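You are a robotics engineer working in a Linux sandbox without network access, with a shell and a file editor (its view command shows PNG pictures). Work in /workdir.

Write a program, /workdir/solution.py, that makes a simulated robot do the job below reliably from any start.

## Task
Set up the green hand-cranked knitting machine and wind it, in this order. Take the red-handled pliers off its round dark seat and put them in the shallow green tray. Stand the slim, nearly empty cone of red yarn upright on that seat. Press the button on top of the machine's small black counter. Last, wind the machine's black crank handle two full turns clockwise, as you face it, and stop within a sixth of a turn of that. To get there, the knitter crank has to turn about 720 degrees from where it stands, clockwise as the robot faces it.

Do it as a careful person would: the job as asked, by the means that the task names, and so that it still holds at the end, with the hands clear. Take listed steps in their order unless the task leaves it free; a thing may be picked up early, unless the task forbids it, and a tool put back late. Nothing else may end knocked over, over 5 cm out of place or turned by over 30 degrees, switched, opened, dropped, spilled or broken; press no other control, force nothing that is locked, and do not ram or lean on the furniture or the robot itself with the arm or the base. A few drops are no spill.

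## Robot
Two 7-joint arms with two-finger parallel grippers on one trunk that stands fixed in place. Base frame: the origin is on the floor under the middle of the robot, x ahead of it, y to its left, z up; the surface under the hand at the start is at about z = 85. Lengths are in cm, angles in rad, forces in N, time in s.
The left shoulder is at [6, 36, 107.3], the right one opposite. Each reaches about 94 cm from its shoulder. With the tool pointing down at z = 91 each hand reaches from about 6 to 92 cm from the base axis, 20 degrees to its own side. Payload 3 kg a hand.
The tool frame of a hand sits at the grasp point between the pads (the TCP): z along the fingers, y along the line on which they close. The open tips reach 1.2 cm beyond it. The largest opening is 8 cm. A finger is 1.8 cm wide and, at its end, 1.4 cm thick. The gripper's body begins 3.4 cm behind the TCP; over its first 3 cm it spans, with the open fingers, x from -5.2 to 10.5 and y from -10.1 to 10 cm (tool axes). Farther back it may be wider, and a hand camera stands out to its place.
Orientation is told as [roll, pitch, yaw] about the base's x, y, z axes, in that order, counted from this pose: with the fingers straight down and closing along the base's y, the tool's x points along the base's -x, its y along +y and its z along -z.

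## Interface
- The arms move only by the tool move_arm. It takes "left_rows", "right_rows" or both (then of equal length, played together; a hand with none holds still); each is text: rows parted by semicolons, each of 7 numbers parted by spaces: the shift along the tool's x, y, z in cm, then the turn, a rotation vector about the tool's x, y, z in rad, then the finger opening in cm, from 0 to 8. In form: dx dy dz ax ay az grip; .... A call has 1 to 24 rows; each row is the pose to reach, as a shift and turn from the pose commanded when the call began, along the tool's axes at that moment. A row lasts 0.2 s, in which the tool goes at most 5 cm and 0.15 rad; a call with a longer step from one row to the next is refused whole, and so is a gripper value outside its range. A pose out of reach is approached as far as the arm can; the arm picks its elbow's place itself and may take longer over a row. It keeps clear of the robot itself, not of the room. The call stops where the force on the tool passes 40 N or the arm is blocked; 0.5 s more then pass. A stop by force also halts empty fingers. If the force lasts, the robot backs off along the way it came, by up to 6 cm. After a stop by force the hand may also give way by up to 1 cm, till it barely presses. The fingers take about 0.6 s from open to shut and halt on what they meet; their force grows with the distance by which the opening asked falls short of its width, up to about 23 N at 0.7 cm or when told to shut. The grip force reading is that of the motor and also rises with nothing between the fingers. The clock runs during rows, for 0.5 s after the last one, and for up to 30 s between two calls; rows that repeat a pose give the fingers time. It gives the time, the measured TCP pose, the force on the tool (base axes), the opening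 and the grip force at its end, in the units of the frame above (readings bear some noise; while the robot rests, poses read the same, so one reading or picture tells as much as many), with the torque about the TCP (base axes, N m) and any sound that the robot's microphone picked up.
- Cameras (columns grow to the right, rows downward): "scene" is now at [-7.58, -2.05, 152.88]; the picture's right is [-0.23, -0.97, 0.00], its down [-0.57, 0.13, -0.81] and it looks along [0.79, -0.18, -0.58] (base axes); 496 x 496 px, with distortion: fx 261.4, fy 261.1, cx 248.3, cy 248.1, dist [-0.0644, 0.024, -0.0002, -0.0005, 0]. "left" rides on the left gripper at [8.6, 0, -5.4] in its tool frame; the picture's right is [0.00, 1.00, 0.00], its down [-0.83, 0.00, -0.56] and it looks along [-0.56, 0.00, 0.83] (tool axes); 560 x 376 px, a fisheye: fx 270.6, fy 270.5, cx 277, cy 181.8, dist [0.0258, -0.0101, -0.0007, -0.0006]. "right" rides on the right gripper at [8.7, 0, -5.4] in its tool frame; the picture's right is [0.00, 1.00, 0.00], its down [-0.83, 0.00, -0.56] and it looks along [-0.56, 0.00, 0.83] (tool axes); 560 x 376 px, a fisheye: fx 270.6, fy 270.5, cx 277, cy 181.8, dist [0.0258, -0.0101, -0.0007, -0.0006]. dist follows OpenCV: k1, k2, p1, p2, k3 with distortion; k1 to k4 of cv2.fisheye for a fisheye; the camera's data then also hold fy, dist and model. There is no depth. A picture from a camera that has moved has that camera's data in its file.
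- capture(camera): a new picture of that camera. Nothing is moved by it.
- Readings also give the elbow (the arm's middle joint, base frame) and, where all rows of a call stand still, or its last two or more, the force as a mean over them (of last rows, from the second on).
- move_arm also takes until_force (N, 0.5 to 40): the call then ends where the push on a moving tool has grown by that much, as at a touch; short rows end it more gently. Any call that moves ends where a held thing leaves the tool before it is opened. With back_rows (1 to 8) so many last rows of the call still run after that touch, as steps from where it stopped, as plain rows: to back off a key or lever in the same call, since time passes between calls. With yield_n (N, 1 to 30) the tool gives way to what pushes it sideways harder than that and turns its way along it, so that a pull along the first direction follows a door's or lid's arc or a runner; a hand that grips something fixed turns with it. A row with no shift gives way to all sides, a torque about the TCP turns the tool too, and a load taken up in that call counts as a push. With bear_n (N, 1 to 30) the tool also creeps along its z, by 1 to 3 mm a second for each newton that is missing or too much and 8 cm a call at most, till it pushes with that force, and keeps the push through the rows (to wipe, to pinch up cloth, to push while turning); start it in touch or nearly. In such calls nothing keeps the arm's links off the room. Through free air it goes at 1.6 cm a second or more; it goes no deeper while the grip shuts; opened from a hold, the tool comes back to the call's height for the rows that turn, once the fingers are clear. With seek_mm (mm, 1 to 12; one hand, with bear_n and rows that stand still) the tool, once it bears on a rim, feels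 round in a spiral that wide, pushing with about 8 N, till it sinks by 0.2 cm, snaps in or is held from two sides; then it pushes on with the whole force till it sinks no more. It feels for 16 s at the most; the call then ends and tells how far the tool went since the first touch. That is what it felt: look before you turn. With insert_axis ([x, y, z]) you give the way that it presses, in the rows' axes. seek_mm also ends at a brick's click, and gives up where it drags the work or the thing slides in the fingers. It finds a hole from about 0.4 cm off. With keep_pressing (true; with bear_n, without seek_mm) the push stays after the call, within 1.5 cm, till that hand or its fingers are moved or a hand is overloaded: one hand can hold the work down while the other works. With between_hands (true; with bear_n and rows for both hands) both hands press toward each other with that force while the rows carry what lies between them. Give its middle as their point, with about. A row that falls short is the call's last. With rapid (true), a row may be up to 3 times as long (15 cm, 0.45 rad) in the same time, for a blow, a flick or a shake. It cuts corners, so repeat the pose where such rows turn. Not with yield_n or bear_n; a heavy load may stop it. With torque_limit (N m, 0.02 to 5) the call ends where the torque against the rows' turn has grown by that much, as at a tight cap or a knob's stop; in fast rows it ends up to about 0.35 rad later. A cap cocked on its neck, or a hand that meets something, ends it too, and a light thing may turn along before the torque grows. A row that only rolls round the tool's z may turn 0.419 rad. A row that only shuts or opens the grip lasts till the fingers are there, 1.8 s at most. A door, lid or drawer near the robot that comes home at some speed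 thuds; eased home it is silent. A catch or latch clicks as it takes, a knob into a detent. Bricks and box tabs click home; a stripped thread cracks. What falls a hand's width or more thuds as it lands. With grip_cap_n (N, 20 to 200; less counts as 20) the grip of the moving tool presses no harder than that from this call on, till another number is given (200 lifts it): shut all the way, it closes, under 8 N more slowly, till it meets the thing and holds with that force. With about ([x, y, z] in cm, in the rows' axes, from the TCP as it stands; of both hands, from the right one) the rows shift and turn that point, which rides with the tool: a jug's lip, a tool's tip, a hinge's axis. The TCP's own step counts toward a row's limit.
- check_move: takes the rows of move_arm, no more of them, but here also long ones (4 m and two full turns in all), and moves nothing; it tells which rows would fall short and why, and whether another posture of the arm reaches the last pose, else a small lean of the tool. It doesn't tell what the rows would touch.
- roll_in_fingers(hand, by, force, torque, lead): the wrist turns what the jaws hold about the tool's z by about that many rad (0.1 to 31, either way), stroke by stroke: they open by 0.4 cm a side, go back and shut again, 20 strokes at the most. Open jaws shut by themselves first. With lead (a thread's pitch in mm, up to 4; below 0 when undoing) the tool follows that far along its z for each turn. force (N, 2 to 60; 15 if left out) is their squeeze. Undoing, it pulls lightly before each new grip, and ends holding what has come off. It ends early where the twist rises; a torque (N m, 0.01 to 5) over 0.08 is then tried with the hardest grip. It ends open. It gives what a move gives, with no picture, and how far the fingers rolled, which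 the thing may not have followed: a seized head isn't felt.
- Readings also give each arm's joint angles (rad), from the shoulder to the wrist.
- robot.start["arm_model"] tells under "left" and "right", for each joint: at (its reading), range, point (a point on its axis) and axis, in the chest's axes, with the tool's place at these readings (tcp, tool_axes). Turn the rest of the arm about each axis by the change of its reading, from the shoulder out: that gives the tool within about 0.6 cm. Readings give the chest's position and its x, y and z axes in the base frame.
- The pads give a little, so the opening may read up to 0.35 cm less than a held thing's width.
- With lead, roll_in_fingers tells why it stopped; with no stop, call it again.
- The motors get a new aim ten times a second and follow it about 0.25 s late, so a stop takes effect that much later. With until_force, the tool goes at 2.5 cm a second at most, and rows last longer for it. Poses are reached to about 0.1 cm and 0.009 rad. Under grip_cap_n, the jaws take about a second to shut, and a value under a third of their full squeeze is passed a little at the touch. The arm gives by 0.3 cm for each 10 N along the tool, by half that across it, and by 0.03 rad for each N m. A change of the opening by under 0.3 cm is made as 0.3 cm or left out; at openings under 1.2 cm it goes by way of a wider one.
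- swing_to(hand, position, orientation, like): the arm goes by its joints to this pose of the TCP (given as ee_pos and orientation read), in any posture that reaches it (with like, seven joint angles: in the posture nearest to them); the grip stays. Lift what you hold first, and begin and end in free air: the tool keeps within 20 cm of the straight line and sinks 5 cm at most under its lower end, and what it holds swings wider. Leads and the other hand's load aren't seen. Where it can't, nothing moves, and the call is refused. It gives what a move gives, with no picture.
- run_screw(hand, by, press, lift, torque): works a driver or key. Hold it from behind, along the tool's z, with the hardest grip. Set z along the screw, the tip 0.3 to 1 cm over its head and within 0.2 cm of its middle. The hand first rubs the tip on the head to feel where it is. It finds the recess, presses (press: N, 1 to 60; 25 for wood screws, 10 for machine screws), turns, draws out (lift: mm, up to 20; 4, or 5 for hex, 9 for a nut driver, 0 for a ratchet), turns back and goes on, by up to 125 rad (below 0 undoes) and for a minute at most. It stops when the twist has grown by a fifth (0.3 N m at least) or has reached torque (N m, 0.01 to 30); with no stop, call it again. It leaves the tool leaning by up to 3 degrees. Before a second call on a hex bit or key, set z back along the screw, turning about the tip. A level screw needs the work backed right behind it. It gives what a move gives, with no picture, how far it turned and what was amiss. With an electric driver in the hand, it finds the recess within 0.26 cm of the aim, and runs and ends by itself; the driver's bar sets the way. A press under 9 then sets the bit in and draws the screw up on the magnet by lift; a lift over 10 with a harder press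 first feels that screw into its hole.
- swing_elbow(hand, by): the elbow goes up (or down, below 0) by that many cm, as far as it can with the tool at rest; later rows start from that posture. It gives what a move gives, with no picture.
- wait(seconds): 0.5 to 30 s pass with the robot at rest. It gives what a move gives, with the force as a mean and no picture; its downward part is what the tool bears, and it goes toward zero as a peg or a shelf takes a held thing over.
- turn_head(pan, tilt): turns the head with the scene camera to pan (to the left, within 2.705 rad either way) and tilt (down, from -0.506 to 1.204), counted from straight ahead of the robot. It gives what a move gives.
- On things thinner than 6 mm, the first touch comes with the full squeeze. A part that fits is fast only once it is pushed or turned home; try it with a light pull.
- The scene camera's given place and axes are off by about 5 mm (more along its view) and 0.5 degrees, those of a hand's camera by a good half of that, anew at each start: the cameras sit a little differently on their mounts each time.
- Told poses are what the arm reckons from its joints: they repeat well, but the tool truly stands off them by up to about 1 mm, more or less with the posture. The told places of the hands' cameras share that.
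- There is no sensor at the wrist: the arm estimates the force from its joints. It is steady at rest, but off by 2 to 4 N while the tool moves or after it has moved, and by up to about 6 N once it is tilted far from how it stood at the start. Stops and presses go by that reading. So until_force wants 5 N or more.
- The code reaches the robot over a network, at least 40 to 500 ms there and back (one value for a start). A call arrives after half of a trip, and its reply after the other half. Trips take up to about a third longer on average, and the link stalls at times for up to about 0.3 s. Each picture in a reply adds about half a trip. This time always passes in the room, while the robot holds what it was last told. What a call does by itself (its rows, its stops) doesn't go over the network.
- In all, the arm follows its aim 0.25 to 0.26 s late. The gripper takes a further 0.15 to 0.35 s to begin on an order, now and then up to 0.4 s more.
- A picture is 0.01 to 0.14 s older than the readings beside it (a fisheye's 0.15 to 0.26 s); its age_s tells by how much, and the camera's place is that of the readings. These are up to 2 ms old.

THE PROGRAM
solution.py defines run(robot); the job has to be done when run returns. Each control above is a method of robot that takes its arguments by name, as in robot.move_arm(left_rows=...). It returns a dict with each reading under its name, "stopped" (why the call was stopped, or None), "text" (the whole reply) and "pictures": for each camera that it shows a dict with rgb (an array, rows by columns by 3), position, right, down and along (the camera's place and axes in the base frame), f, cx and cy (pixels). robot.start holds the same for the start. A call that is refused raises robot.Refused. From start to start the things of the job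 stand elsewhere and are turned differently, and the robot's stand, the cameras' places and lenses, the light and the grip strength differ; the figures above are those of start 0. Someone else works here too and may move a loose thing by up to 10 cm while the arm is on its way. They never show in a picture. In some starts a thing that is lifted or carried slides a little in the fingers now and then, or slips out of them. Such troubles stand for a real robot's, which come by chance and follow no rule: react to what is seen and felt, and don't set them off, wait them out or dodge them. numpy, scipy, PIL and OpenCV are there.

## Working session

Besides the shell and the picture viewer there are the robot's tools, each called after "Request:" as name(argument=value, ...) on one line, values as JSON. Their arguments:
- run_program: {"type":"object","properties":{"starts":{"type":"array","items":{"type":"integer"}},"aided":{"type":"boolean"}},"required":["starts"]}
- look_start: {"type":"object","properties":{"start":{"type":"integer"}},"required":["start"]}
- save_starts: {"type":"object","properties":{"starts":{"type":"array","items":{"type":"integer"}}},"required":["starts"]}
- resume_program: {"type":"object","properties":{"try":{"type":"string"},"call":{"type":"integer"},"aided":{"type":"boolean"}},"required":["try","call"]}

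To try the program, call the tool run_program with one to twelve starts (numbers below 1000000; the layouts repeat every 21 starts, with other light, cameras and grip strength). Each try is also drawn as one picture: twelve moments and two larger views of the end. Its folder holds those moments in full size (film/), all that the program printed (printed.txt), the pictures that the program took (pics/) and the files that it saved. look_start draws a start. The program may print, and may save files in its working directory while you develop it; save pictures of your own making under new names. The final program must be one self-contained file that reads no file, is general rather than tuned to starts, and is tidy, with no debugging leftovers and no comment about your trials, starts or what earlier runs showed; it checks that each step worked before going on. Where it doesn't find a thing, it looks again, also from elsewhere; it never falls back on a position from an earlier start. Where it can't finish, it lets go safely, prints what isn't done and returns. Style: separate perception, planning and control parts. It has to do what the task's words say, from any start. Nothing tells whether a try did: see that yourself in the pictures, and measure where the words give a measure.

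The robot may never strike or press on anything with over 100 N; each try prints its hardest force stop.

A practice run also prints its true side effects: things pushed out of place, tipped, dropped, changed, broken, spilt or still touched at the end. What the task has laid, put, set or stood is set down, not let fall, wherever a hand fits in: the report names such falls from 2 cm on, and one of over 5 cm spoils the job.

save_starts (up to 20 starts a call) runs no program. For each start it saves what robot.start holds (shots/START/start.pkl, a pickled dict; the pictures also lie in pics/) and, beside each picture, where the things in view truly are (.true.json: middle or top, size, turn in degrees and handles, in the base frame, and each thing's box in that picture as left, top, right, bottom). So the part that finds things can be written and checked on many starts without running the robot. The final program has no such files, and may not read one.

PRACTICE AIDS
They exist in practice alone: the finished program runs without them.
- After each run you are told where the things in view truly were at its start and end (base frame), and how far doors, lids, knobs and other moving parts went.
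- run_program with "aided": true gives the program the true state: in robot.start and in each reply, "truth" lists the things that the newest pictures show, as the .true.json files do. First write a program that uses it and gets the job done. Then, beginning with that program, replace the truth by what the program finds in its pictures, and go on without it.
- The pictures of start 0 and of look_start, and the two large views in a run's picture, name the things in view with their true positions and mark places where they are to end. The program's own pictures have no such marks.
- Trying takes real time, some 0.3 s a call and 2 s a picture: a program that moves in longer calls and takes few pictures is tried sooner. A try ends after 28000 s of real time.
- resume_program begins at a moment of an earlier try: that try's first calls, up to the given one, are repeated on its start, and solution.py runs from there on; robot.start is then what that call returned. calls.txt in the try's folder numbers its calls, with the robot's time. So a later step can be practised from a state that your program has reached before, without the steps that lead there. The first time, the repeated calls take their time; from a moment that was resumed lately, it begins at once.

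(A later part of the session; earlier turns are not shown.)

```bash
cd /workdir; cat src/a_geometry.py src/b_percept.py
```

```text
"""Set up the hand-cranked knitting machine and wind it.

Pliers from the seat into the tray, the yarn cone onto the seat, the counter's
button pressed, the crank wound two turns clockwise.

Parts: geometry and shapes, perception, planning, control, and the job itself.
Lengths are in cm, angles in rad, forces in N; places are in the base frame.
"""
import itertools
from dataclasses import dataclass, replace
from functools import partial

import cv2
import numpy as np
from scipy.spatial.distance import cdist
from scipy.spatial.transform import Rotation

# =============================================================================
# Geometry and shapes
# =============================================================================

X, Y, Z = np.eye(3)
HANDS = ("left", "right")
OTHER = {"left": "right", "right": "left"}
FINGERS_DOWN = np.diag([-1.0, 1.0, -1.0])


def unit(v):
    v = np.asarray(v, float)
    return v / np.maximum(np.linalg.norm(v, axis=-1, keepdims=True), 1e-9)


def wrap(angle):
    return (angle + np.pi) % (2 * np.pi) - np.pi


def turn(axis, angle):
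    """Rotation matrices about the x, y or z axis (0, 1, 2); angle may be an array."""
    angle = np.asarray(angle, float)
    i, j = (axis + 1) % 3, (axis + 2) % 3
    m = np.zeros(angle.shape + (3, 3))
    m[..., axis, axis] = 1
    m[..., i, i] = m[..., j, j] = np.cos(angle)
    m[..., j, i] = np.sin(angle)
    m[..., i, j] = -m[..., j, i]
    return m


def rotvec(matrix):
    return Rotation.from_matrix(matrix).as_rotvec()


def rotation(vector):
    return Rotation.from_rotvec(vector).as_matrix()


def axes_from(z, x):
    """The frame with this z axis whose x axis is nearest to x."""
    z = unit(z)
    x = unit(x - z * np.dot(z, x))
    return np.column_stack([x, np.cross(z, x), z])


def bearing(v):
    return np.arctan2(v[1], v[0])


class Pose:
    """A place p and axes R."""

    def __init__(self, p=(0, 0, 0), R=np.eye(3)):
        self.p, self.R = np.array(p, float), R

    @classmethod
    def flat(cls, x, y, z, yaw):
        return cls((x, y, z), turn(2, yaw))

    def __call__(self, points):
        return np.asarray(points, float) @ self.R.T + self.p

    def __mul__(self, other):
        return Pose(self(other.p), self.R @ other.R)

    def local(self, points):
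        return (np.asarray(points, float) - self.p) @ self.R

    def inverse(self):
        return Pose(-self.p @ self.R, self.R.T)

    def moved(self, shift):
        return Pose(self.p + shift, self.R)

    def backed(self, distance):
        return self.moved(-distance * self.R[:, 2])

    def distance(self, other):
        return np.linalg.norm(self.p - other.p)

    def angle(self, other):
        return np.linalg.norm(rotvec(self.R.T @ other.R))

    @property
    def yaw(self):
        return bearing(self.R[:, 0])


def box(low, high):
    return np.array(list(itertools.product(*zip(low, high))), float)


def rings(profile, centre=(0, 0), count=24):
    """Points of a body of revolution about z, from (height, radius) pairs."""
    a = np.linspace(0, 2 * np.pi, count, endpoint=False)
    return np.vstack([np.column_stack([centre[0] + r * np.cos(a), centre[1] + r * np.sin(a),
                                       np.full(count, z)]) for z, r in profile])


def beads(start, end, count, radius):
    """Spheres (x, y, z, radius) along a line."""
    return np.column_stack([np.linspace(start, end, count), np.full(count, radius)])


BENCH_Z = 85.0

# The machine, from the point of the bench under the seat's middle: x to its back, y to its left.
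PLATE = ((-14.7, -44.7, 0.0), (15.8, 10.7, 1.5))
SEAT_RADIUS, SEAT_TOP = 8.4, 2.1
COUNTER = ((-14.0, -16.85, 1.5), (-10.0, -10.15, 5.8))
BUTTON = np.array([-12.0, -13.5, 7.1])
HEAD_AXIS = (1.0, -27.0)
HEAD_DRUMS = ((0.0, 20.0, 12.0), (19.0, 24.0, 12.0), (24.0, 36.0, 9.5))  # low, high, radius
GEARBOX = ((-17.0, -31.5, 13.0), (-6.0, -22.5, 23.5))
MAST = ((14.0, -14.0, 0.0), (14.0, -14.0, 51.0), (0.0, 0.0, 51.0))
CRANK_AXIS = (-27.0, 18.5)  # y, z
CRANK_RADIUS = 7.0
HANDLE_END, HANDLE_ROOT, HANDLE_RADIUS = -23.0, -16.2, 1.05
NEIGHBOUR_Y = 60.0  # where the next workplace begins, which has cones of its own

# The tray, from the middle of its underside, x along its long side.
TRAY_OUTER, TRAY_INNER, TRAY_FLOOR, TRAY_RIM = (10.65, 7.65), (9.5, 6.5), 0.4, 3.5

# The cone, from the middle of its foot: (height, radius).
CONE_YARN = ((0.95, 3.15), (2.4, 3.85), (15.3, 2.58), (16.05, 2.2))
CONE_TUBE = ((16.3, 1.65), (17.4, 1.6))
CONE_FOOT = ((0.0, 3.05), (1.3, 3.35))
CONE_HEIGHT, CONE_BALANCE, CONE_BORE = 17.4, 7.8, 1.35
CONE_TAPER = 0.19  # by which it narrows for each cm upward

# The pliers, from their middle, x toward the jaws. They are two halves on a pin.
PLIERS_HANDLE = ((0.9, 1.48, 0.0, 0.88), (-1.2, 1.83, -0.05, 0.73),  # x, y, z, radius
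                 (-4.5, 2.09, -0.14, 0.66), (-8.05, 2.03, -0.2, 0.64))
PLIERS_HEAD = ((2.2, 1.2), (7.0, 1.2), (8.65, 0.65))  # x, half width
PLIERS_PIN = 4.45
PLIERS_RISE = 0.8  # of their middle over what they lie on


def pliers_half(side, spread):
    """The pose of the half whose handle lies to a side (1 or -1), with the handles spread by an angle."""
    return Pose(PLIERS_PIN * X, turn(2, -side * spread / 2)) * Pose(-PLIERS_PIN * X)


def handle_point(angle, x):
    """A point of the crank handle's axis; the angle runs clockwise from the bottom."""
    return np.array([x, CRANK_AXIS[0] + CRANK_RADIUS * np.sin(angle),
                     CRANK_AXIS[1] - CRANK_RADIUS * np.cos(angle)])


def crank_angle(point):
    """The angle at which the crank's handle is nearest to a point in the machine's axes."""
    return np.arctan2(point[1] - CRANK_AXIS[0], CRANK_AXIS[1] - point[2])


def cone_radius(height):
    return np.interp(height, *zip(*(CONE_YARN + CONE_TUBE)))


def upright(cone):
    return cone.R[2, 2] > np.cos(0.45)


def surface_under(points, machine, tray=None):
    """Height of the seat, plate, tray floor or bench at some places."""
    places = machine.local(points)[..., :2]
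    on_seat = np.linalg.norm(places, axis=-1) < SEAT_RADIUS
    on_plate = ((places > PLATE[0][:2]) & (places < PLATE[1][:2])).all(-1)
    in_tray = tray is not None and (np.abs(tray.local(points)[..., :2]) < TRAY_INNER).all(-1)
    return machine.p[2] + np.select([on_seat, on_plate, in_tray], [SEAT_TOP, PLATE[1][2], TRAY_FLOOR])


def standing_cone(x, y, machine):
    return Pose((x, y, surface_under((x, y, 0), machine)))


def lying_cone(x, y, yaw, machine):
    """The cone at rest on its side, with its centre of mass over a place and its top toward a bearing."""
    heights = np.linspace(CONE_YARN[1][0], CONE_YARN[2][0], 27)[:, None]
    radii, round_it = cone_radius(heights), np.linspace(-1, 1, 9)
    skin = np.stack(np.broadcast_arrays(heights - CONE_BALANCE, radii * np.sin(round_it), 0.0), -1)
    needs = (surface_under(Pose.flat(x, y, 0, yaw)(skin), machine) + radii * np.cos(round_it)).max(1)
    slopes = np.linspace(-0.4, 0.4, 81)
    levels = (needs[:, None] - slopes * (heights - CONE_BALANCE)).max(0)
    tilt = np.pi / 2 - np.arctan(slopes[levels.argmin()])
    return Pose((x, y, levels.min()), turn(2, yaw) @ turn(1, tilt)) * Pose(-CONE_BALANCE * Z)


def propped_cone(x, y, yaw, tilt, machine):
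    """The cone on the edge of its foot, tilted toward a bearing, with its centre of mass over a place."""
    cone = Pose((x, y, 0), turn(2, yaw) @ turn(1, tilt)) * Pose(-CONE_BALANCE * Z)
    if upright(cone):
        cone = cone * Pose(R=turn(2, -yaw))
    skin = cone(rings(CONE_FOOT + CONE_YARN))
    return cone.moved((surface_under(skin, machine) - skin[:, 2]).max() * Z)
# =============================================================================
# Perception: colour classes, and shape models fitted to their silhouettes
# =============================================================================

def ramp(value, no, yes):
    return np.clip((value - no) / (yes - no), 0, 1)


def likeness(rgb, colour):
    """How much each pixel looks like a colour class, from 0 to 1."""
    r, g, b = np.moveaxis(rgb.astype(np.float32) + 4, -1, 0)
    high, low = np.maximum(np.maximum(r, g), b), np.minimum(np.minimum(r, g), b)
    if colour == "enamel":
        terms = ramp(r / g, 0.92, 0.76), ramp(b / g, 1.02, 0.92), ramp(b / g, 0.45, 0.58), ramp(g, 35, 60)
    elif colour == "tray":
        terms = ramp(r / g, 0.75, 0.5), ramp(b / g, 0.72, 0.6), ramp(g, 25, 45)
    elif colour == "yarn":
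        terms = ramp(g / r, 0.5, 0.2), ramp(b / r, 0.5, 0.3), ramp(r, 35, 60)
    elif colour == "red":
        terms = ramp(g / r, 0.72, 0.48), ramp((g - b) / r, 0.22, 0.13), ramp(r, 35, 60)
    elif colour == "grip":
        terms = likeness(rgb, "red"), ramp(g / r, 0.1, 0.17)
    elif colour == "steel":
        terms = ramp(low / high, 0.74, 0.86), 0.45 + 0.55 * ramp(high, 85, 135)
    elif colour == "seat":
        terms = (ramp(low / high, 0.72, 0.86),)
    elif colour == "grey":
        terms = (ramp(low / high - high / 770, 0.56, 0.66),)
    elif colour == "black":
        terms = ramp(high, 105, 65), ramp(high - low, 36, 20)
    elif colour == "orange":
        terms = ramp(g / r, 0.7, 0.62), ramp(g / r, 0.3, 0.4), ramp(b / r, 0.38, 0.28), ramp(r, 90, 130)
    else:
        raise ValueError(colour)
    return np.minimum.reduce(terms)


class View:
    """A picture with its camera; for a hand's camera also the tool's pose and opening."""

    def __init__(self, picture, tool=None, gap=8.0):
        self.rgb, self.tool, self.gap = np.ascontiguousarray(picture["rgb"]), tool, gap
        self.camera = Pose(picture["position"],
                           axes_from(np.array(picture["along"]), np.array(picture["right"])))
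        self.focal = np.array([picture["f"], picture.get("fy", picture["f"])])
        self.centre = np.array([picture["cx"], picture["cy"]])
        self.dist = np.array(picture["dist"], float)
        self.fisheye = picture["model"] == "fisheye"

    def pixels(self, points):
        """Where points show in the picture, and whether they can be seen there."""
        x, y, z = np.moveaxis(self.camera.local(points), -1, 0)
        off_axis = np.arctan2(np.hypot(x, y), z)
        if self.fisheye:
            scale = np.polyval([*self.dist[3::-1], 1], off_axis ** 2) * off_axis / (np.hypot(x, y) + 1e-9)
            u, v = x * scale, y * scale
        else:
            k1, k2, p1, p2, k3 = self.dist
            x, y = x / np.maximum(z, 1e-3), y / np.maximum(z, 1e-3)
            r2 = np.minimum(x * x + y * y, 9)
            scale = 1 + r2 * (k1 + r2 * (k2 + r2 * k3))
            u = x * scale + 2 * p1 * x * y + p2 * (r2 + 2 * x * x)
            v = y * scale + 2 * p2 * x * y + p1 * (r2 + 2 * y * y)
        uv = np.stack([u, v], -1) * self.focal + self.centre
        seen = (off_axis < 1.0) & (uv > 1).all(-1) & (uv < np.array(self.rgb.shape[1::-1]) - 2).all(-1)
        if self.tool is not None:
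            seen &= ~self._behind_hand(points)
        return uv, seen

    def shows(self, points):
        """Whether most of some points can be seen."""
        return self.pixels(points)[1].mean() > 0.6

    def _behind_hand(self, points):
        """Whether the own fingers or gripper body cover the way to these points."""
        eye = self.tool.local(self.camera.p)
        ray = self.tool.local(points) - eye
        covered = np.zeros(ray.shape[:-1], bool)
        for face in (2.3, 1.1, 0.0, -1.1):
            reach = (face - eye[0]) / np.minimum(ray[..., 0], -1e-6)
            y, z = np.abs(eye[1] + reach * ray[..., 1]), eye[2] + reach * ray[..., 2]
            covered |= (z < -3.1) & (y < 11)
            if face < 2:
                out = y - self.gap / 2
                covered |= (z < 1.5) & (out > -0.3) & (out < 1.5 + 0.5 * np.maximum(-z, 0))
        return covered

    def sample(self, points):
        """The picture's colours at a grid of points, and which of them are seen."""
        uv, seen = self.pixels(points)
        uv = np.clip(uv, -10, 5000).astype(np.float32)
        return cv2.remap(self.rgb, uv[..., 0], uv[..., 1], cv2.INTER_LINEAR), seen

    def blobs(self, colour, height, least, join=0.0, hidden=()):
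        """Patches of a colour as they would lie at a height, largest first, each as its points."""
        cell = 0.5
        xs, ys = np.meshgrid(np.arange(15, 125, cell), np.arange(-95, 105, cell), indexing="ij")
        grid = np.stack([xs, ys, np.full_like(xs, height)], -1)
        rgb, seen = self.sample(grid)
        mask = ((likeness(rgb, colour) > 0.5) & seen).astype(np.uint8)
        for solid in hidden:
            rays = solid - self.camera.p
            shade = self.camera.p + rays * (height - self.camera.p[2]) / np.minimum(rays[:, 2:], -0.5)
            corners = ((shade[:, 1::-1] - grid[0, 0, 1::-1]) / cell).astype(np.int32)
            cv2.fillConvexPoly(mask, cv2.convexHull(corners), 0)
        if join:
            lumps = cv2.dilate(mask, np.ones((int(join / cell),) * 2, np.uint8))
        else:
            lumps = mask = cv2.morphologyEx(mask, cv2.MORPH_OPEN, np.ones((5, 5), np.uint8))
        count, labels = cv2.connectedComponents(lumps)
        patches = [grid[(labels == i) & (mask > 0)] for i in range(1, count)]
        return sorted((p for p in patches if len(p) * cell ** 2 >= least), key=len, reverse=True)


class Window:
    """The surroundings of a point, redrawn as a distortion-free picture to paint models into.

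    Nothing is known of what lies behind the hidden solids, or behind pixels of the covering colours.
    """

    def __init__(self, view, middle, radius, size=220, hidden=(), covering=()):
        way = middle - view.camera.p
        self.camera = Pose(view.camera.p, axes_from(way, view.camera.R[:, 0]))
        half_angle = np.arcsin(min(radius / np.linalg.norm(way), 0.85))
        self.size, self.focal = size, size / 2 / np.tan(half_angle)
        u, v = (np.indices((size, size))[::-1] - size / 2) / self.focal
        self.rgb, self.seen = view.sample(self.camera(np.stack([u, v, np.ones_like(u)], -1)))
        self.seen &= self.paint([(solid, None) for solid in hidden])[0] == 0
        for colour in covering:
            cover = cv2.morphologyEx((likeness(self.rgb, colour) > 0.5).astype(np.uint8), cv2.MORPH_OPEN, np.ones((3, 3)))
            self.seen &= cv2.dilate(cover, np.ones((3, 3))) == 0
        self._votes = {}

    def paint(self, parts):
        """An image of colour numbers, from 1, and those colours; later parts cover earlier ones."""
        image, colours = np.zeros((self.size, self.size), np.uint8), list(dict.fromkeys(c for _, c in parts))
        for points, colour in parts:
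            local = self.camera.local(points)
            uv = local[:, :2] / np.maximum(local[:, 2:], 1.0) * self.focal + self.size / 2
            hull = cv2.convexHull(np.round(uv * 16).astype(np.int32))
            cv2.fillConvexPoly(image, hull, colours.index(colour) + 1, shift=4)
        return image, colours

    def votes(self, colour):
        """Per pixel: 1 for this colour, -1 against it, 0 where nothing is known."""
< truncated lines 358-390 >
...eps = steps / 2
    return best, top


def placed(pose, parts):
    return [(pose(points), colour) for points, colour in parts]


def maximise(score, guesses, steps, tries=4):
    """The values that score highest, searched from the best of some guesses."""
    guesses = sorted(guesses, key=score, reverse=True)[:tries]
    rough = max((climb(score, guess, steps, 2) for guess in guesses), key=lambda found: found[1])
    return climb(score, rough[0], np.array(steps) / 2)[0]


def fit(window, parts, pose_of, guesses, steps, tries=4):
    """The pose at which a rigid model best matches a window."""
    return pose_of(*maximise(lambda values: window.score(placed(pose_of(*values), parts)), guesses, steps, tries))


def convincing(window, pose, parts, colour, overlap, share=0.35):
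    found, seen = window.agreement(placed(pose, parts), colour)
    return found > overlap and seen > share


def pliers_half_parts(side):
    ball = rings([(-0.9, 0.45), (-0.5, 0.87), (0, 1), (0.5, 0.87), (0.9, 0.45)], count=8)
    knots = [ball * r + (x, side * y, z) for x, y, z, r in PLIERS_HANDLE]
    jaw_top = np.array([(x, -side * y, 0.4) for x, w in PLIERS_HEAD for y in (0, w)])
    return [(jaw_top, "steel")] + [(np.vstack(pair), "red") for pair in zip(knots, knots[1:])]


def pliers_parts(spread):
    return [part for side, parts in PLIERS_HALVES.items() for part in placed(pliers_half(side, spread), parts)]


COUNTER_PARTS = [(box(*COUNTER), "black")]
MACHINE_PARTS = [(box(*PLATE), "enamel"),
                 (rings([(PLATE[1][2], SEAT_RADIUS), (SEAT_TOP, SEAT_RADIUS)]), "seat"), *COUNTER_PARTS]
TRAY_PARTS = [(np.vstack([box((*-np.array(TRAY_OUTER), TRAY_RIM - 0.6), (*TRAY_OUTER, TRAY_RIM)),
                          box((*(-0.5 - np.array(TRAY_INNER)), 0), (*(0.5 + np.array(TRAY_INNER)), 0))]), "tray")]
CONE_PARTS = [(rings(CONE_YARN), "yarn"), (rings(CONE_TUBE), None), (rings(CONE_FOOT), None)]
PLIERS_HALVES = {side: pliers_half_parts(side) for side in (1, -1)}


def cone_cover(cone):
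    """What the cone hides, with a margin; nothing if its place is unknown."""
    return [] if cone is None else [cone(rings([(-0.5, 4.8), (CONE_HEIGHT + 0.7, 3.2)]))]


def pliers_cover(pliers):
    if pliers is None:
        return []
    return [pliers(box((2.5, -1.7, -0.7), (9.2, 1.7, 0.7))), pliers(box((-9.4, -3.2, -1.0), (2.5, 3.2, 1.0)))]


def head_cover(machine):
    """What the machine's head, legs and crank hide."""
    sweep = [handle_point(a, x) for a in np.arange(0, 6.3, 0.5) for x in (HANDLE_END - 1, HANDLE_ROOT)]
    return [machine(rings([(1.6, 11.5), (24, 13), (36, 9)], HEAD_AXIS)), machine(np.array(sweep))]


def find_machine(view):
    """The machine's pose from a picture that shows most of its base plate, or None."""
    for patch in view.blobs("enamel", BENCH_Z + PLATE[1][2], 300, join=3)[:2]:
        middle = np.median(patch, axis=0)
        window = Window(view, middle, 55, size=130)
        guesses = [(middle[0] + dx, middle[1] + dy, yaw)
                   for dx in range(-24, 9, 4) for dy in range(4, 33, 4) for yaw in (-0.4, -0.2, 0, 0.2, 0.4)]
        rough = fit(window, MACHINE_PARTS, lambda x, y, yaw: Pose.flat(x, y, BENCH_Z, yaw), guesses, (2, 2, 0.06))
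        if machine := refine_machine(view, rough):
            return machine
    return None


def refine_machine(view, guess, hidden=()):
    """The machine's pose near a guess, from its plate, seat and counter, or None."""
    window = Window(view, guess((0, -14, 2)), 34, size=340, hidden=[*head_cover(guess), *hidden])
    machine = fit(window, MACHINE_PARTS, lambda x, y, yaw: Pose.flat(x, y, guess.p[2], yaw),
                  [(*guess.p[:2], guess.yaw)], (0.8, 0.8, 0.02))
    return machine if convincing(window, machine, MACHINE_PARTS, "enamel", 0.65, 0.15) else None


def find_button(view, machine):
    """The top of the button, from the counter's outline, or None."""
    window = Window(view, machine(BUTTON - 2 * Z), 8)
    pose = fit(window, COUNTER_PARTS, lambda x, y: machine.moved((x, y, 0)), [(0, 0)], (0.4, 0.4))
    good = convincing(window, pose, COUNTER_PARTS, "black", 0.6, 0.7) and pose.distance(machine) < 1.5
    return pose(BUTTON) if good else None


def find_crank(view, machine):
    """The crank's angle, clockwise from the bottom, or None."""
    rod = rings([(HANDLE_END, HANDLE_RADIUS), (HANDLE_ROOT, 0.9 * HANDLE_RADIUS)])[:, ::-1]
    window = Window(view, machine(((HANDLE_END + HANDLE_ROOT) / 2, *CRANK_AXIS)), 11,
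                    hidden=[machine(box(np.array(COUNTER[0]) - 0.5, np.array(COUNTER[1]) + (0.5, 0.5, 1.3)))])

    def pose_of(angle):
        return machine * Pose(handle_point(angle, 0))

    handle = fit(window, [(rod, "black")], pose_of, np.arange(0, 6.28, 0.07)[:, None], (0.04,))
    return crank_angle(machine.local(handle.p)) if convincing(window, handle, [(rod, "black")], "black", 0.45) else None


def find_tray(view, guess=None):
    """The tray's pose, or None; with a guess, only near that. Things may cover much of it."""
    if guess is not None:
        searches = [(guess.p + TRAY_RIM * Z, [(*guess.p[:2], guess.yaw)])]
    else:
        middles = [np.median(patch, axis=0) for patch in view.blobs("tray", BENCH_Z + TRAY_RIM, 40, join=6)[:3]]
        searches = [(m, list(itertools.product(m[0] + np.arange(-6, 7, 3), m[1] + np.arange(-6, 7, 3),
                                               np.arange(0, 3.1, 0.26)))) for m in middles]
    for middle, guesses in searches:
        window = Window(view, middle, 19, size=300, covering=("red", "grey", "black"))
        tray = fit(window, TRAY_PARTS, lambda x, y, yaw: Pose.flat(x, y, BENCH_Z, yaw), guesses, (1.5, 1.5, 0.1), 16)
        if convincing(window, tray, TRAY_PARTS, "tray", 0.86, 0.25):
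            return tray
    return None


@dataclass
class Sighting:
    """The pliers' pose and spread as fitted to a window."""
    window: Window
    pose: Pose
    spread: float

    def convinces(self, overlap):
        return convincing(self.window, self.pose, pliers_parts(self.spread), "red", overlap, 0.5)

    def agrees(self, other):
        return self.pose.distance(other.pose) < 4 and self.pose.angle(other.pose) < 0.5

    def parallax(self, other):
        return np.linalg.norm(unit(self.window.camera.p - self.pose.p) - unit(other.window.camera.p - self.pose.p))


def find_pliers(view, machine, tray=None, cone=None, guess=None):
    """A sighting of the pliers, taken to lie level, or None. They are looked for near a guess first."""
    hidden = cone_cover(cone)
    if guess is not None:
        window = Window(view, guess(-X), 12, size=320, hidden=hidden)
        found = fit_level_pliers(window, machine, tray, guess(-3.5 * X), [guess.yaw])
        if found.pose.distance(guess) < 1.5 and found.convinces(0.6):
            return found
    for patch in view.blobs("grip", machine.p[2] + 2, 4, join=4, hidden=hidden)[:6]:
        if np.ptp(patch, axis=0).max() > 24:
            continue
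        level = surface_under(patch.mean(0), machine, tray) + PLIERS_RISE
        ray = patch.mean(0) - view.camera.p
        middle = view.camera.p + ray * (level - view.camera.p[2]) / ray[2]
        window = Window(view, middle, 15, size=320, hidden=hidden)
        found = fit_level_pliers(window, machine, tray, middle, np.arange(0, 6.28, 0.2))
        if found.convinces(0.4):
            return found
    return None


def track_pliers(view, pose, spread, cone=None):
    """A sighting of pliers that lie nearly as they were seen before, or None."""
    found = shift_pliers(Window(view, pose(-X), 12, size=320, hidden=cone_cover(cone)), pose, [(0, 0, 0, spread)])
    return found if found.pose.distance(pose) < 1.5 and found.convinces(0.55) else None


def shift_pliers(window, pose, guesses):
    """Fit the pliers at a given height and lean. A guess is a shift in x and y, a turn and the spread."""
    def pose_of(x, y, yaw):
        return Pose(pose(-3.5 * X) + (x, y, 0), turn(2, yaw) @ pose.R) * Pose(3.5 * X)

    def score(values):
        return window.score(placed(pose_of(*values[:3]), pliers_parts(abs(values[3]))))

    *values, spread = maximise(score, guesses, (0.8, 0.8, 0.1, 0.08), 6)
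    return Sighting(window, pose_of(*values), abs(spread))


def fit_level_pliers(window, machine, tray, handles, yaws):
    """Pliers that lie on the bench, plate, seat or tray, with their handles' middle near a point."""
    def laid(pose, support):
        return pose.moved((surface_under(support, machine, tray) + PLIERS_RISE - pose.p[2]) * Z)

    rough = shift_pliers(window, laid(Pose(handles + 3.5 * X), handles),
                         [(0, 0, yaw, spread) for yaw in yaws for spread in (0, 0.2, 0.4)])
    return shift_pliers(window, laid(rough.pose, rough.pose(X)), [(0, 0, 0, rough.spread)])


def surely_level(sighting, machine):
    """Whether pliers lie well on the machine's plate, where nothing can prop them up."""
    outline = machine.local(sighting.pose(np.vstack([points for points, _ in pliers_parts(sighting.spread)])))
    on_plate = all(surface_under(sighting.pose(x * X), machine) > machine.p[2] for x in (-2, 4))
    by_counter = (np.abs(outline - BUTTON)[:, :2] < (3, 4.5)).all(1).any()
    return on_plate and not by_counter and sighting.convinces(0.66)


def fit_leaning_pliers(sightings, machine, tray):
    """From level sightings made from different places, the pliers as they truly lie, level or propped up."""
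    level, windows = sightings[0], [sighting.window for sighting in sightings]
    handles = level.pose * Pose(-3.5 * X)

    def pose_of(values):
        return handles * Pose(values[:3], rotation(values[3:6])) * Pose(3.5 * X)

    def score(values):
        pose = pose_of(values)
        parts, ends = placed(pose, pliers_parts(abs(values[6]))), pose([(-8, -2, 0), (-8, 2, 0), (0, 0, 0), (8, 0, 0)])
        sunk = np.maximum(surface_under(ends, machine, tray) + 0.1 - ends[:, 2], 0).sum()
        return sum(window.score(parts) for window in windows) - 1000 * sunk

    rising = unit(handles.local(level.window.camera.p))
    guesses = [(*rise * rising, roll, pitch, 0, level.spread) for rise in (0, 1.2, 2.4, 3.6)
               for roll in (0, -0.4, 0.4, -0.9, 0.9) for pitch in (0, -0.25, 0.25)]
    values = maximise(score, guesses, (0.6, 0.6, 0.6, 0.15, 0.08, 0.06, 0.06), 8)
    if values[2] < 0.9 and abs(values[3]) < 0.22 and abs(values[4]) < 0.09:
        return level
    return Sighting(level.window, pose_of(values), abs(values[6]))


def cone_parts(window, cone):
    """The yarn, and over it the bare end of the tube that faces the camera."""
    yarn, top, foot = CONE_PARTS
    eye = cone.local(window.camera.p)[2]
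    return [yarn, top] if eye > CONE_TUBE[0][0] else [yarn, foot] if eye < CONE_YARN[0][0] else [yarn]


def cone_score(window, cone):
    return window.score(placed(cone, cone_parts(window, cone)))


def fit_cone(window, pose_of, guesses, steps):
    return pose_of(*maximise(lambda values: cone_score(window, pose_of(*values)), guesses, steps))


def convincing_cone(window, cone, overlap, share):
    return convincing(window, cone, cone_parts(window, cone), "yarn", overlap, share)


def fit_resting_cone(window, machine, places):
    """The cone as it stands, lies or leans near some places; the plainer poses go first where the match is close."""
    def tipped(x, y, ahead, aside):
        return propped_cone(x, y, np.arctan2(aside, ahead), min(np.hypot(ahead, aside), 1.35), machine)

    places, yaws = [place[:2] for place in places], np.arange(0, 6.28, 0.3)
    found = []
    for handicap, pose_of, guesses, steps in (
            (1.04, partial(standing_cone, machine=machine), places, (1.2, 1.2)),
            (1.03, partial(lying_cone, machine=machine), [(*p, yaw) for p in places for yaw in yaws], (1.2, 1.2, 0.12)),
            (1.01, tipped, [(*p, 0, 0) for p in places], (1.0, 1.0, 0.1, 0.1)),
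            (1.0, tipped, [(*p, tilt * np.cos(yaw), tilt * np.sin(yaw))
                           for p in places for yaw in yaws for tilt in (0.7, 1.1)], (1.2, 1.2, 0.12, 0.12))):
        cone = fit_cone(window, pose_of, guesses, steps)
        if convincing_cone(window, cone, 0.93, 0.3):
            return cone
        found.append((handicap * cone_score(window, cone), cone))
    return max(found, key=lambda option: option[0])[1]


def find_cone(view, machine, guess=None):
    """The pose of the cone, standing or fallen, or None. It is looked for near a guess first."""
    if guess is not None and view.shows(guess(rings(CONE_YARN))):
        middle = guess(CONE_BALANCE * Z)
        window = Window(view, middle, 14)
        cone = fit_resting_cone(window, machine, [middle])
        if cone.distance(guess) < 3 and convincing_cone(window, cone, 0.82, 0.3):
            return cone
    for patch in view.blobs("yarn", machine.p[2] + 5, 30)[:4]:
        ray = np.median(patch, axis=0) - view.camera.p
        spots = [view.camera.p + ray * (z - view.camera.p[2]) / ray[2] for z in machine.p[2] + np.array([4, 6, 9, 12])]
        if machine.local(spots[2])[1] > NEIGHBOUR_Y:
            continue
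        window = Window(view, spots[2], 17)
        cone = fit_resting_cone(window, machine, spots)
        if convincing_cone(window, cone, 0.75, 0.5 if upright(cone) else 0.75):
            return cone
    return None


def find_held_cone(view, guess):
    """The pose of the cone between the fingers, where it may have slid or tipped from a guess, or None.

    It is told from the outline of the tube's dark bore within its light rim.
    """
    top, across = guess * Pose(CONE_HEIGHT * Z), view.tool.R[:, 1]
    if top.local(view.camera.p)[2] < 1 or not view.shows(top.p[None]):
        return None
    sight = axes_from(top.p - view.camera.p, across)

    def top_of(x, y, z, tip):
        return Pose(top.p + sight @ (x, y, z), rotation(tip * across) @ top.R)

    def contrast(values, offsets=(0.04, 0.08, 0.13)):
        circles = rings([(0, CONE_BORE + side * offset) for side in (-1, 1) for offset in offsets], count=40)
        bore, rim = view.sample(top_of(*values)(circles).reshape(2, -1, 3))[0].sum(-1) + 10.0
        return np.clip(np.log(rim / bore), -0.3, 1.0).mean()

    lever, axis = top.distance(view.tool), top.R[:, 2]
    guesses = [(*(ahead * np.cross(across, axis) + aside * across + (length - lever) * axis) @ sight,
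                np.arctan2(ahead, length))
               for ahead in np.arange(-2.5, 2.6, 0.25) for aside in (-0.3, 0, 0.3) for length in np.arange(1, 7, 0.25)]
    guesses = sorted(guesses, key=partial(contrast, offsets=(0.2,)))[-12:]
    values = maximise(contrast, guesses, (0.12, 0.12, 0.4, 0.08), 12)
    return top_of(*values) * Pose(-CONE_HEIGHT * Z) if contrast(values) > 0.3 else None


def find_winder(view):
    """The point of the bench under the orange winder that stands beside the machine, or None."""
    patches = view.blobs("orange", BENCH_Z + 9, 60, join=3)
    return np.array([*patches[0].mean(0)[:2], BENCH_Z]) if patches else None
```

```bash
cd /workdir; sed -n 140,185p src/b_percept.py
```

```text
            hull = cv2.convexHull(np.round(uv * 16).astype(np.int32))
            cv2.fillConvexPoly(image, hull, colours.index(colour) + 1, shift=4)
        return image, colours

    def votes(self, colour):
        """Per pixel: 1 for this colour, -1 against it, 0 where nothing is known."""
        if colour not in self._votes:
            votes = np.zeros(self.seen.shape) if colour is None else 2 * likeness(self.rgb, colour) - 1
            self._votes[colour] = (votes * self.seen).astype(np.float32)
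        return self._votes[colour]

    def score(self, parts):
        image, colours = self.paint(parts)
        return sum(self.votes(colour)[image == number].sum() for number, colour in enumerate(colours, 1))

    def agreement(self, parts, colour):
        """Overlap over union of model and picture for one colour, and the share of the model seen."""
        image, colours = self.paint(parts)
        model, shown = image == colours.index(colour) + 1, self.votes(colour) > 0
        near = cv2.dilate(model.astype(np.uint8), np.ones((self.size // 8,) * 2, np.uint8)) > 0
        union = ((model & self.seen) | (shown & near)).sum()
        return (model & shown).sum() / max(union, 1), (model & self.seen).sum() / max(model.sum(), 1)


def climb(score, start, steps, halvings=5):
    """Pattern search for the values that maximise a score."""
    best, steps = np.array(start, float), np.array(steps, float)
    top = score(best)
    for _ in range(halvings):
        for _ in range(12):
            before = best
            for move in np.vstack([np.diag(steps), -np.diag(steps)]):
                if move.any() and (value := score(best + move)) > top:
                    best, top = best + move, value
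            if best is before:
                break
            if (value := score(2 * best - before)) > top:
                best, top = 2 * best - before, value
        steps = steps / 2
    return best, top


def placed(pose, parts):
    return [(pose(points), colour) for points, colour in parts]
```

```bash
cd /workdir; sed -n 1,370p src/c_plan.py
```

```text
# =============================================================================
# Planning: arm kinematics, clearances, and the moves of each step
# =============================================================================

@dataclass
class Scene:
    """What is known of the bench."""
    machine: Pose = None
    tray: Pose = None
    cone: Pose = None
    pliers: Pose = None
    spread: float = 0.0  # of the pliers' handles
    winder: np.ndarray = None
    crank: float = 0.0


UPPER_ARM, FOREARM, WRIST = np.array([(8.25, 0, 31.6), (-8.25, 0, 38.4), (-8.8, 0, 20.7)])
PARKED = np.array([-0.55, -0.7, 0.0, 2.2, 0.0, 1.64, 0.0])
JOINT_COST = np.array([1.0, 1.0, 0.8, 0.7, 0.6, 0.5, 0.25])
CAMERA_PLACE = np.array([8.6, 0.0, -5.4])
FINGER_REACH, OPEN = 1.2, 8.0

# Spheres that cover the arm, by link and in its axes, and the gripper, in the tool's axes.
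LINK_SPHERES = {
    2: np.vstack([beads((0, 0, 10), (0, 0, 22), 2, 7.0), beads((8.25, -5, 31.6), (8.25, 5, 31.6), 2, 7.0)]),
    3: beads((-8.25, 0, 9), (-8.25, 0, 21), 3, 6.8),
    4: np.vstack([beads((0, y, -11), (0, y, 0), 3, 5.0) for y in (-7.5, 7.5)] + [(0, 0, 0, 6.0)]),
}
HAND_SPHERES = np.vstack(
    [beads((x, -9.2, -4.3), (x, 9.2, -4.3), 9, 0.9) for x in (-1.2, 1.2)]
    + [beads((0, -8, z), (0, 8, z), 6, 2.4) for z in (-6.0, -9.5)]
    + [beads((0, -6.5, -12.3), (0, 6.5, -12.3), 2, 2.6), beads((0, 0, -13), (0, 0, -25), 4, 5.0),
       beads((-4.8, -1.1, -4.9), (-4.8, 1.1, -4.9), 3, 0.6), (-4.0, 0, -6.8, 1.8),
       (9.0, 0, -6.4, 2.1), (5.5, 0, -8.0, 1.6)])


def finger_spheres(gap):
    shape = [(x, y, 0.85, 0.35) for x in (-0.55, 0.55) for y in (0.35, 1.05)]
    shape += [(0, 0.9, -0.6, 0.9), (0, 1.5, -2.4, 1.1)]
    return np.array([(x, side * (gap / 2 + y), z, r) for x, y, z, r in shape for side in (-1, 1)])


def carried(spheres, places, axes):
    """Spheres given in a moving frame, at each of its places and axes."""
    centres = places[..., None, :] + spheres[:, :3] @ np.swapaxes(axes, -1, -2)
    return np.concatenate([centres, np.broadcast_to(spheres[:, 3:], centres.shape[:-1] + (1,))], -1)


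def along(path, spheres):
    return carried(spheres, np.array([pose.p for pose in path]), np.array([pose.R for pose in path]))


def gap_between(these, those):
    return (cdist(these[:, :3], those[:, :3]) - these[:, 3:] - those[:, 3]).min()


def line(start, end, step=2.5, turn_step=0.11):
    """Evenly spaced poses after start, up to end."""
    twist = rotvec(start.R.T @ end.R)
    count = int(max(1, np.ceil(start.distance(end) / step), np.ceil(np.linalg.norm(twist) / turn_step)))
    return [Pose(start.p + t * (end.p - start.p), start.R @ rotation(t * twist))
            for t in np.arange(1, count + 1) / count]


class Arm:
    """Kinematics of one arm; joint angles may come as arrays of postures."""

    def __init__(self, hand, model, chest):
        self.hand, self.sign = hand, np.sign(model["axis"][0][2])
        self.shoulder = np.array(chest) + model["point"][0]
        self.low, self.high = np.array(model["range"]).T

    def links(self, q):
        """Place and axes of each link; the last is the tool."""
        place, axes, links = np.broadcast_to(self.shoulder, q.shape[:-1] + (3,)), np.eye(3), []
        for joint, offset in enumerate((None, None, None, UPPER_ARM, FOREARM, None, WRIST)):
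            if offset is not None:
                place = place + axes @ offset
            axes = axes @ (turn(1, q[..., joint]) if joint % 2 else turn(2, self.sign * q[..., joint]))
            links.append((place, axes))
        return links

    def tool(self, q):
        return Pose(*self.links(q)[-1])

    def spheres(self, q, extra=None):
        """Spheres that cover the arm, and those given in the tool's axes."""
        links = self.links(q)
        parts = [carried(spheres, *links[i]) for i, spheres in LINK_SPHERES.items()]
        return np.concatenate(parts + ([] if extra is None else [carried(extra, *links[-1])]), -2)

    def slack(self, q):
        """How far the nearest joint is from its limit, or the elbow from being stretched."""
        return np.minimum(np.minimum(q - self.low, self.high - q).min(-1), q[..., 3] - 0.5)

    def postures(self, pose, spacing=0.06):
        """All postures that reach a pose, one set for each of a row of angles of the last joint."""
        q7 = np.arange(self.low[6], self.high[6], spacing)
        hand = pose.R @ turn(2, -self.sign * q7)
        reach = pose.p - hand @ WRIST - self.shoulder
        upper, fore = np.linalg.norm(UPPER_ARM), np.linalg.norm(FOREARM)
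        bend = ((reach ** 2).sum(1) - upper ** 2 - fore ** 2) / (2 * upper * fore)
        q4 = np.arccos(UPPER_ARM @ FOREARM / upper / fore) + np.arccos(np.clip(bend, -1, 1))
        in_fore, in_hand = turn(1, -q4) @ UPPER_ARM + FOREARM, np.einsum("nji,nj->ni", hand, reach)
        pitch = in_fore[:, 2] / np.hypot(in_hand[:, 0], in_hand[:, 2])
        found = []
        for wrist, flip in itertools.product((1, -1), repeat=2):
            q6 = wrist * np.arccos(np.clip(pitch, -1, 1)) - np.arctan2(in_hand[:, 0], in_hand[:, 2])
            roll = bearing(in_fore.T) - bearing(np.einsum("nij,nj->in", turn(1, q6), in_hand))
            m = hand @ turn(1, -q6) @ turn(2, -roll) @ turn(1, -q4)
            q = np.column_stack([self.sign * np.arctan2(flip * m[:, 1, 2], flip * m[:, 0, 2]),
                                 flip * np.arccos(np.clip(m[:, 2, 2], -1, 1)),
                                 self.sign * np.arctan2(flip * m[:, 2, 1], -flip * m[:, 2, 0]),
                                 q4, self.sign * roll, q6, q7])
            middle = (self.low + self.high) / 2
            q = wrap(q - middle) + middle
            found.append(q[(np.abs(bend) < 1) & (np.abs(pitch) < 1) & (self.slack(q) > 0.1)])
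        return np.vstack(found)

    def follow(self, q, path):
        """The postures through which the arm goes along a path, and for which starts it keeps up."""
        trail, good = [q], np.ones(len(q), bool)
        for pose in path:
            for _ in range(3):
                links = self.links(q)
                place, axes = links[-1]
                hinges = [m[..., 1] if i % 2 else self.sign * m[..., 2] for i, (_, m) in enumerate(links)]
                hinges, levers = np.stack(hinges, -1), np.stack([place - p for p, _ in links], -1)
                jacobian = np.concatenate([np.cross(hinges, levers, axis=1) / 100, hinges], 1)
                error = np.hstack([(pose.p - place) / 100, np.cross(axes, pose.R[None], axis=1).sum(-1) / 2])
                square = jacobian @ np.swapaxes(jacobian, 1, 2) + 1e-5 * np.eye(6)
                q = q + (np.swapaxes(jacobian, 1, 2) @ np.linalg.solve(square, error[..., None]))[..., 0]
            good &= (np.abs(error).max(1) < 0.003) & (self.slack(q) > 0.08) & (np.abs(q - trail[-1]).max(1) < 0.4)
            trail.append(q)
            if not good.any():
                break
        return np.array(trail), good


def aimed(heading, tilt, camera_over):
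    """Tool axes tilted from straight down toward a heading, the fingers closing level."""
    return turn(2, heading) @ turn(1, -tilt) @ FINGERS_DOWN @ turn(2, np.pi * camera_over)


def resting(axes, point, level, gap=OPEN):
    """The tool pose whose open fingertips stand about a point, just above a surface."""
    tips = carried(finger_spheres(gap), np.zeros(3), axes)
    x, y, _ = point - 0.7 * axes[:, 2]
    return Pose((x, y, level + 0.2 - (tips[:, 2] - tips[:, 3]).min()), axes)


@dataclass(frozen=True)
class Grip:
    """A way to take a thing. The poses are the tool's, in the thing's own axes."""
    reach: Pose        # where the open fingers go
    hold: Pose         # once they are shut, which may settle the thing between them
    opening: float     # to come with
    release: float     # opening that lets go
    width: float       # of what lies between the shut pads
    shape: np.ndarray  # spheres that cover the held thing, in its own axes

    @property
    def load(self):
        """The held thing's spheres in the tool's axes."""
        return np.column_stack([self.hold.local(self.shape[:, :3]), self.shape[:, 3]])


class Cargo:
    """A thing to be carried."""
    name: str
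    heights: tuple  # over the seat, at which it may be carried
    pulls: tuple    # lengths by which it may be slid
    leeway: float   # by which the hand may stop short of a grip

    def stations(self, tool):
        """The poses at which the hand stops to look on its way to a grip, far ones first."""
        raise NotImplementedError

    def grips(self, scene):
        """(cost, grip) pairs for carrying it."""
        raise NotImplementedError

    def pinches(self, scene, shoulder):
        """(cost, grip) pairs that are good enough for sliding it."""
        raise NotImplementedError

    def hardship(self, pose, scene, shoulder, room):
        """How hard it is to take at a pose."""
        raise NotImplementedError

    def goals(self, scene, grip):
        """(cost, pose) pairs at which it is in its place."""
        raise NotImplementedError

    def arrived(self, scene):
        raise NotImplementedError

    def approach(self, tool, step=2.0):
        stops = [*self.stations(tool), tool]
        return stops[:1] + [pose for a, b in zip(stops, stops[1:]) for pose in line(a, b, step)]


class Pliers(Cargo):
    name, heights, pulls, leeway = "pliers", (5.0, 9.0, 20.0), (7, 4), 0.6
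    HANDLES = np.array([(x, side * y, z) for x, y, z, _ in PLIERS_HANDLE for side in (1, -1)])
    # Where they can be gripped, best first: cost, x, and the halves that lie between the pads.
    SITES = ((0.0, 0.2, (1, -1)), (2.0, -2.0, (1, -1)), (4.0, -4.0, (1, -1)), (5.0, -3.0, (1,)), (5.0, -3.0, (-1,)))
    # Where they can be pinched to slide them: cost, x, the most skew, the opening to come with.
    PINCHES = ((0.0, 4.8, 0.95, OPEN), (0.8, 5.8, 0.95, OPEN), (1.0, 5.4, 0.25, 4.6),
               (0.0, -0.3, 0.4, OPEN), (0.0, -4.5, 0.35, OPEN), (0.2, -6.5, 0.38, OPEN))
    # What the fingers and the hand need beside them for the best grip.
    ELBOW_ROOM = np.array([(0, side * y, z, r) for y, z, r in ((4, 1.7, 0), (8.5, 8, 2.5)) for side in (1, -1)])

    def stations(self, tool):
        return [tool.backed(way).moved(way * Z) for way in (6.0, 2.0)]

    @staticmethod
    def section(x, side, spread):
        """The sphere that covers one half at some place along it."""
        if x > PLIERS_HEAD[0][0]:
            radius = np.interp(x, *zip(*PLIERS_HEAD)) / 2
            y = -radius
        else:
            xs, ys, _, radii = np.array(PLIERS_HANDLE[::-1]).T
            y, radius = np.interp(x, xs, ys), np.interp(x, xs, radii)
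        return np.array([*pliers_half(side, spread)((x, side * y, 0)), radius])

    def shape(self, spread):
        places = [*np.linspace(-8.05, 0.9, 10), *np.linspace(2.3, 8.2, 8)]
        return np.array([self.section(x, side, spread) for x in places for side in (1, -1)])

    def grips(self, scene):
        """From above, across both halves, which shuts the pliers, or across one handle."""
        pliers = scene.pliers
        unrolled = turn(2, pliers.yaw) @ turn(1, -np.arcsin(pliers.R[2, 0]))
        for site_cost, x, sides in self.SITES:
            shuts = len(sides) == 2
            lying, held = (np.array([self.section(x, side, spread) for side in sides])
                           for spread in (scene.spread, 0.0 if shuts else scene.spread))
            span, width = (np.ptp(spheres[:, 1]) + 2 * spheres[0, 3] for spheres in (lying, held))
            site, contacts = held[:, :3].mean(0), pliers(lying[:, :3])
            frame = Pose((*contacts.mean(0)[:2], contacts[:, 2].min()), unrolled) * Pose(-site)
            airy = contacts[:, 2].min() - surface_under(contacts.mean(0), scene.machine, scene.tray)
            depth, shape = np.clip(airy - 0.1, 0.5, 1.4), self.shape(0.0 if shuts else scene.spread)
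            if pliers.R[2, 2] > 0.999:
                depth = PLIERS_RISE
            openings = [opening for opening in (span + 3.2, span + 1.3)[len(sides) == 1:] if opening < OPEN + 2]
            for opening, pitch, roll, over in itertools.product(
                    np.minimum(openings, OPEN), np.radians(np.arange(-36, 37, 6)),
                    np.radians([0, -4, 4]), (True, False)):
                hold = resting(turn(0, roll) @ aimed(0, pitch, over), site, -depth, opening)
                yield (site_cost + 2.5 * abs(pitch) + 20 * abs(roll) + 0.8 * (opening < span + 2),
                       Grip(pliers.inverse() * frame * hold, hold, opening, min(opening, width + 1.5), width, shape))

    def pinches(self, scene, shoulder):
        """Also askew and far from their middle; the fingers turn the pliers as they shut."""
        pliers, shape = scene.pliers, self.shape(0.0)
        for (site_cost, site, most_skew, opening), share, half_turn, pitch, roll, over in itertools.product(
                self.PINCHES, (0, -0.5, 0.5, -0.65, 0.65, -0.8, 0.8, -1, 1), (0, np.pi),
                np.radians([0, 15, 25, 35, 42, 47, 51]), np.radians([0, -3, 3, -6, 6]), (True, False)):
            point, skew = pliers(site * X), share * most_skew
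            if abs(wrap(pliers.yaw + skew + half_turn - bearing(point - shoulder))) < (1.3 if pitch else np.pi / 2):
                level = max(point[2] - PLIERS_RISE, surface_under(point, scene.machine, scene.tray))
                axes = turn(2, pliers.yaw + skew + half_turn) @ turn(0, roll) @ aimed(0, pitch, over)
                pinch = resting(axes, point, level, opening)
                pinched = Pose(point, turn(2, skew) @ pliers.R) * Pose(-site * X)
                _, y, _, radius = self.section(site, 1, 0.0)
                yield (site_cost + 1.5 * share ** 2 + pitch + 4 * abs(roll),
                       Grip(pliers.inverse() * pinch, pinched.inverse() * pinch,
                            opening, min(opening, 6.2), 2 * (abs(y) + radius), shape))

    def hardship(self, pose, scene, shoulder, room):
        remoteness = max(np.hypot(*(pose.p - shoulder)[:2]) - 62, 0)
        askew = abs(wrap(2 * (bearing(pose.p - shoulder) - pose.yaw))) / 2
        astride_seat = max(2.5 - abs(np.hypot(*scene.machine.local(pose(X))[:2]) - SEAT_RADIUS), 0)
        crowding = max(2 - room.clearance(carried(self.ELBOW_ROOM, pose.p, turn(2, pose.yaw))), 0)
        return 0.3 * remoteness + 3 * askew * min(remoteness / 5, 1) + astride_seat + 1.5 * crowding

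    def goals(self, scene, grip):
        """On the tray's floor; the more room round them, the cheaper."""
        tips = along([grip.hold], finger_spheres(grip.release))[0]
        height = TRAY_FLOOR + max(PLIERS_RISE, 0.2 - (tips[:, 2] - tips[:, 3]).min())
        for yaw, half_turn in itertools.product(np.radians([0, -18, 18, -27, 27]), (0, np.pi)):
            spheres = carried(grip.shape, np.zeros(3), turn(2, yaw + half_turn))
            low, high = (spheres[:, :2] - spheres[:, 3:]).min(0), (spheres[:, :2] + spheres[:, 3:]).max(0)
            spare = (TRAY_INNER - (high - low) / 2).min()
            if spare > 0.4:
                yield 4 * (1.3 - spare), scene.tray * Pose.flat(*(-(low + high) / 2), height, yaw + half_turn)

    def arrived(self, scene):
        in_tray = scene.tray.local(scene.pliers(self.shape(scene.spread)[:, :3]))
        return (np.abs(in_tray) < (*np.add(TRAY_INNER, 0.4), TRAY_RIM - 0.8)).all()


class Cone(Cargo):
    name, heights, pulls, leeway = "cone", (2.0, 4.0, 8.0, 14.0), (11, 6), 1.1
    # The tool's tilt from the cone's axis, and how far below the top it can grip at that tilt.
    SITES = ((1.45, 5.0), (1.3, 4.0), (1.1, 2.9), (0.85, 2.1), (1.66, 5.0))
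    # Where it can be pinched to slide it: height, the tool's tilts, whether the camera is toward its top.
    PINCHES = ((0.1, (1.9, 2.1, 2.3, 2.5), True), (15.8, (0.45, 0.65, 0.85, 1.1, 1.45), False),
               (15.8, (1.1, 1.45, 1.75, 1.95), True))
    SHAPE = np.vstack([(0, 0, z, cone_radius(z) - 0.1) for z in (4, 6.5, 9, 11.5, 13.5)]
                      + [np.column_stack([rings([(z, r)], count=10), np.full(10, s)])
                         for z, r, s in ((0.8, 2.9, 0.8), (14.8, 1.8, 0.8), (16.9, 1.35, 0.5))])

    def stations(self, tool):
        sideways = np.hypot(*tool.R[:2, 2]) ** 2
        return [tool.backed(back).moved(up * sideways * Z) for back, up in ((10.0, 10.0), (6.5, 1.5))]

    @staticmethod
    def headings(cone):
        """The sides of the cone from which the hand may come; a fallen one has its upper side at zero."""
        if upright(cone):
            return np.arange(0, 6.2, np.pi / 8)
        return 0, -0.12, 0.12, -0.25, 0.25, -0.4, 0.4, -0.55, 0.55, -0.9, 0.9

    def grips(self, scene):
        """On the upper yarn, as deep as the hand allows."""
        short, cameras, openings = (0.0, [True], [OPEN]) if upright(scene.cone) else (0.4, [True, False], [OPEN, 7.0])
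        for (tilt, depth), heading, over, opening in itertools.product(
                self.SITES, self.headings(scene.cone), cameras, openings):
            tool = Pose((CONE_HEIGHT - depth) * Z, aimed(heading, tilt, over)).backed(short)
            yield (0.6 * (5 - depth) + 2 * max(tilt - 1.5, 0) + 3 * (not over),
                   Grip(tool, tool, opening, OPEN, 2 * cone_radius(CONE_HEIGHT - max(depth, 2.6)), self.SHAPE))

    def pinches(self, scene, shoulder):
        """At either end."""
        for height, tilts, over in self.PINCHES:
            for tilt, heading in itertools.product(tilts, self.headings(scene.cone)):
                tool = Pose(height * Z, aimed(heading, tilt, over))
                yield (abs(tool.R[0, 1]) + 0.5 * abs(tilt - np.pi / 2),
                       Grip(tool, tool, OPEN, OPEN, 2 * cone_radius(height), self.SHAPE))

    def hardship(self, pose, scene, shoulder, room):
        site = pose((CONE_HEIGHT - 5) * Z)
        remoteness = max(np.hypot(*(site - shoulder)[:2]) - 62, 0)
        crowding = max(16 - room.clearance(np.array([(*site[:2], room.floor + h, 0) for h in (17, 25)])), 0)
        by_counter = max(10 - np.hypot(*(site - scene.machine(BUTTON))[:2]), 0)
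        return 0.3 * remoteness + 0.6 * crowding + 0.6 * by_counter

    def goals(self, scene, grip):
        for yaw in np.arange(0, 6.2, np.pi / 12):
            yield 0.0, scene.machine * Pose.flat(0, 0, SEAT_TOP, yaw)

    def arrived(self, scene):
        return upright(scene.cone) and np.hypot(*scene.machine.local(scene.cone.p)[:2]) < 2.2


PLIERS, CONE = Pliers(), Cone()


class Room:
    """Everything that one arm has to keep clear of, as boxes, upright drums, rods and spheres."""

    def __init__(self, scene, other_arm, without=()):
        m = scene.machine
        self.floor = m.p[2]
        self.boxes = [(m, *PLATE), (m, *GEARBOX),
                      (m, np.array(COUNTER[0]) - 0.2, np.array(COUNTER[1]) + 0.2),
                      (m, (22, -80, 0), (60, 200, 10)),  # the bench's back rail
                      (m, (-45, NEIGHBOUR_Y + 4, 0), (60, 200, 26)), (m, (-18, NEIGHBOUR_Y, 0), (60, 200, 60))]
        self.drums = [(m((*HEAD_AXIS, 0)), *drum) for drum in HEAD_DRUMS] + [(m.p, 0, SEAT_TOP, SEAT_RADIUS)]
        self.rods = [(m(a), m(b), 1.5) for a, b in zip(MAST, MAST[1:])]
        self.bodies = [other_arm]
        if "button" not in without:
            self.drums.append((m(BUTTON * (1, 1, 0)), 0, BUTTON[2], 1.3))
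        if "crank" not in without:
            root = m(handle_point(scene.crank, HANDLE_ROOT))
            self.rods += [(m(handle_point(scene.crank, HANDLE_END + 1)), root, 2.0),
                          (root, m((HANDLE_ROOT, *CRANK_AXIS)), 2.0)]
```

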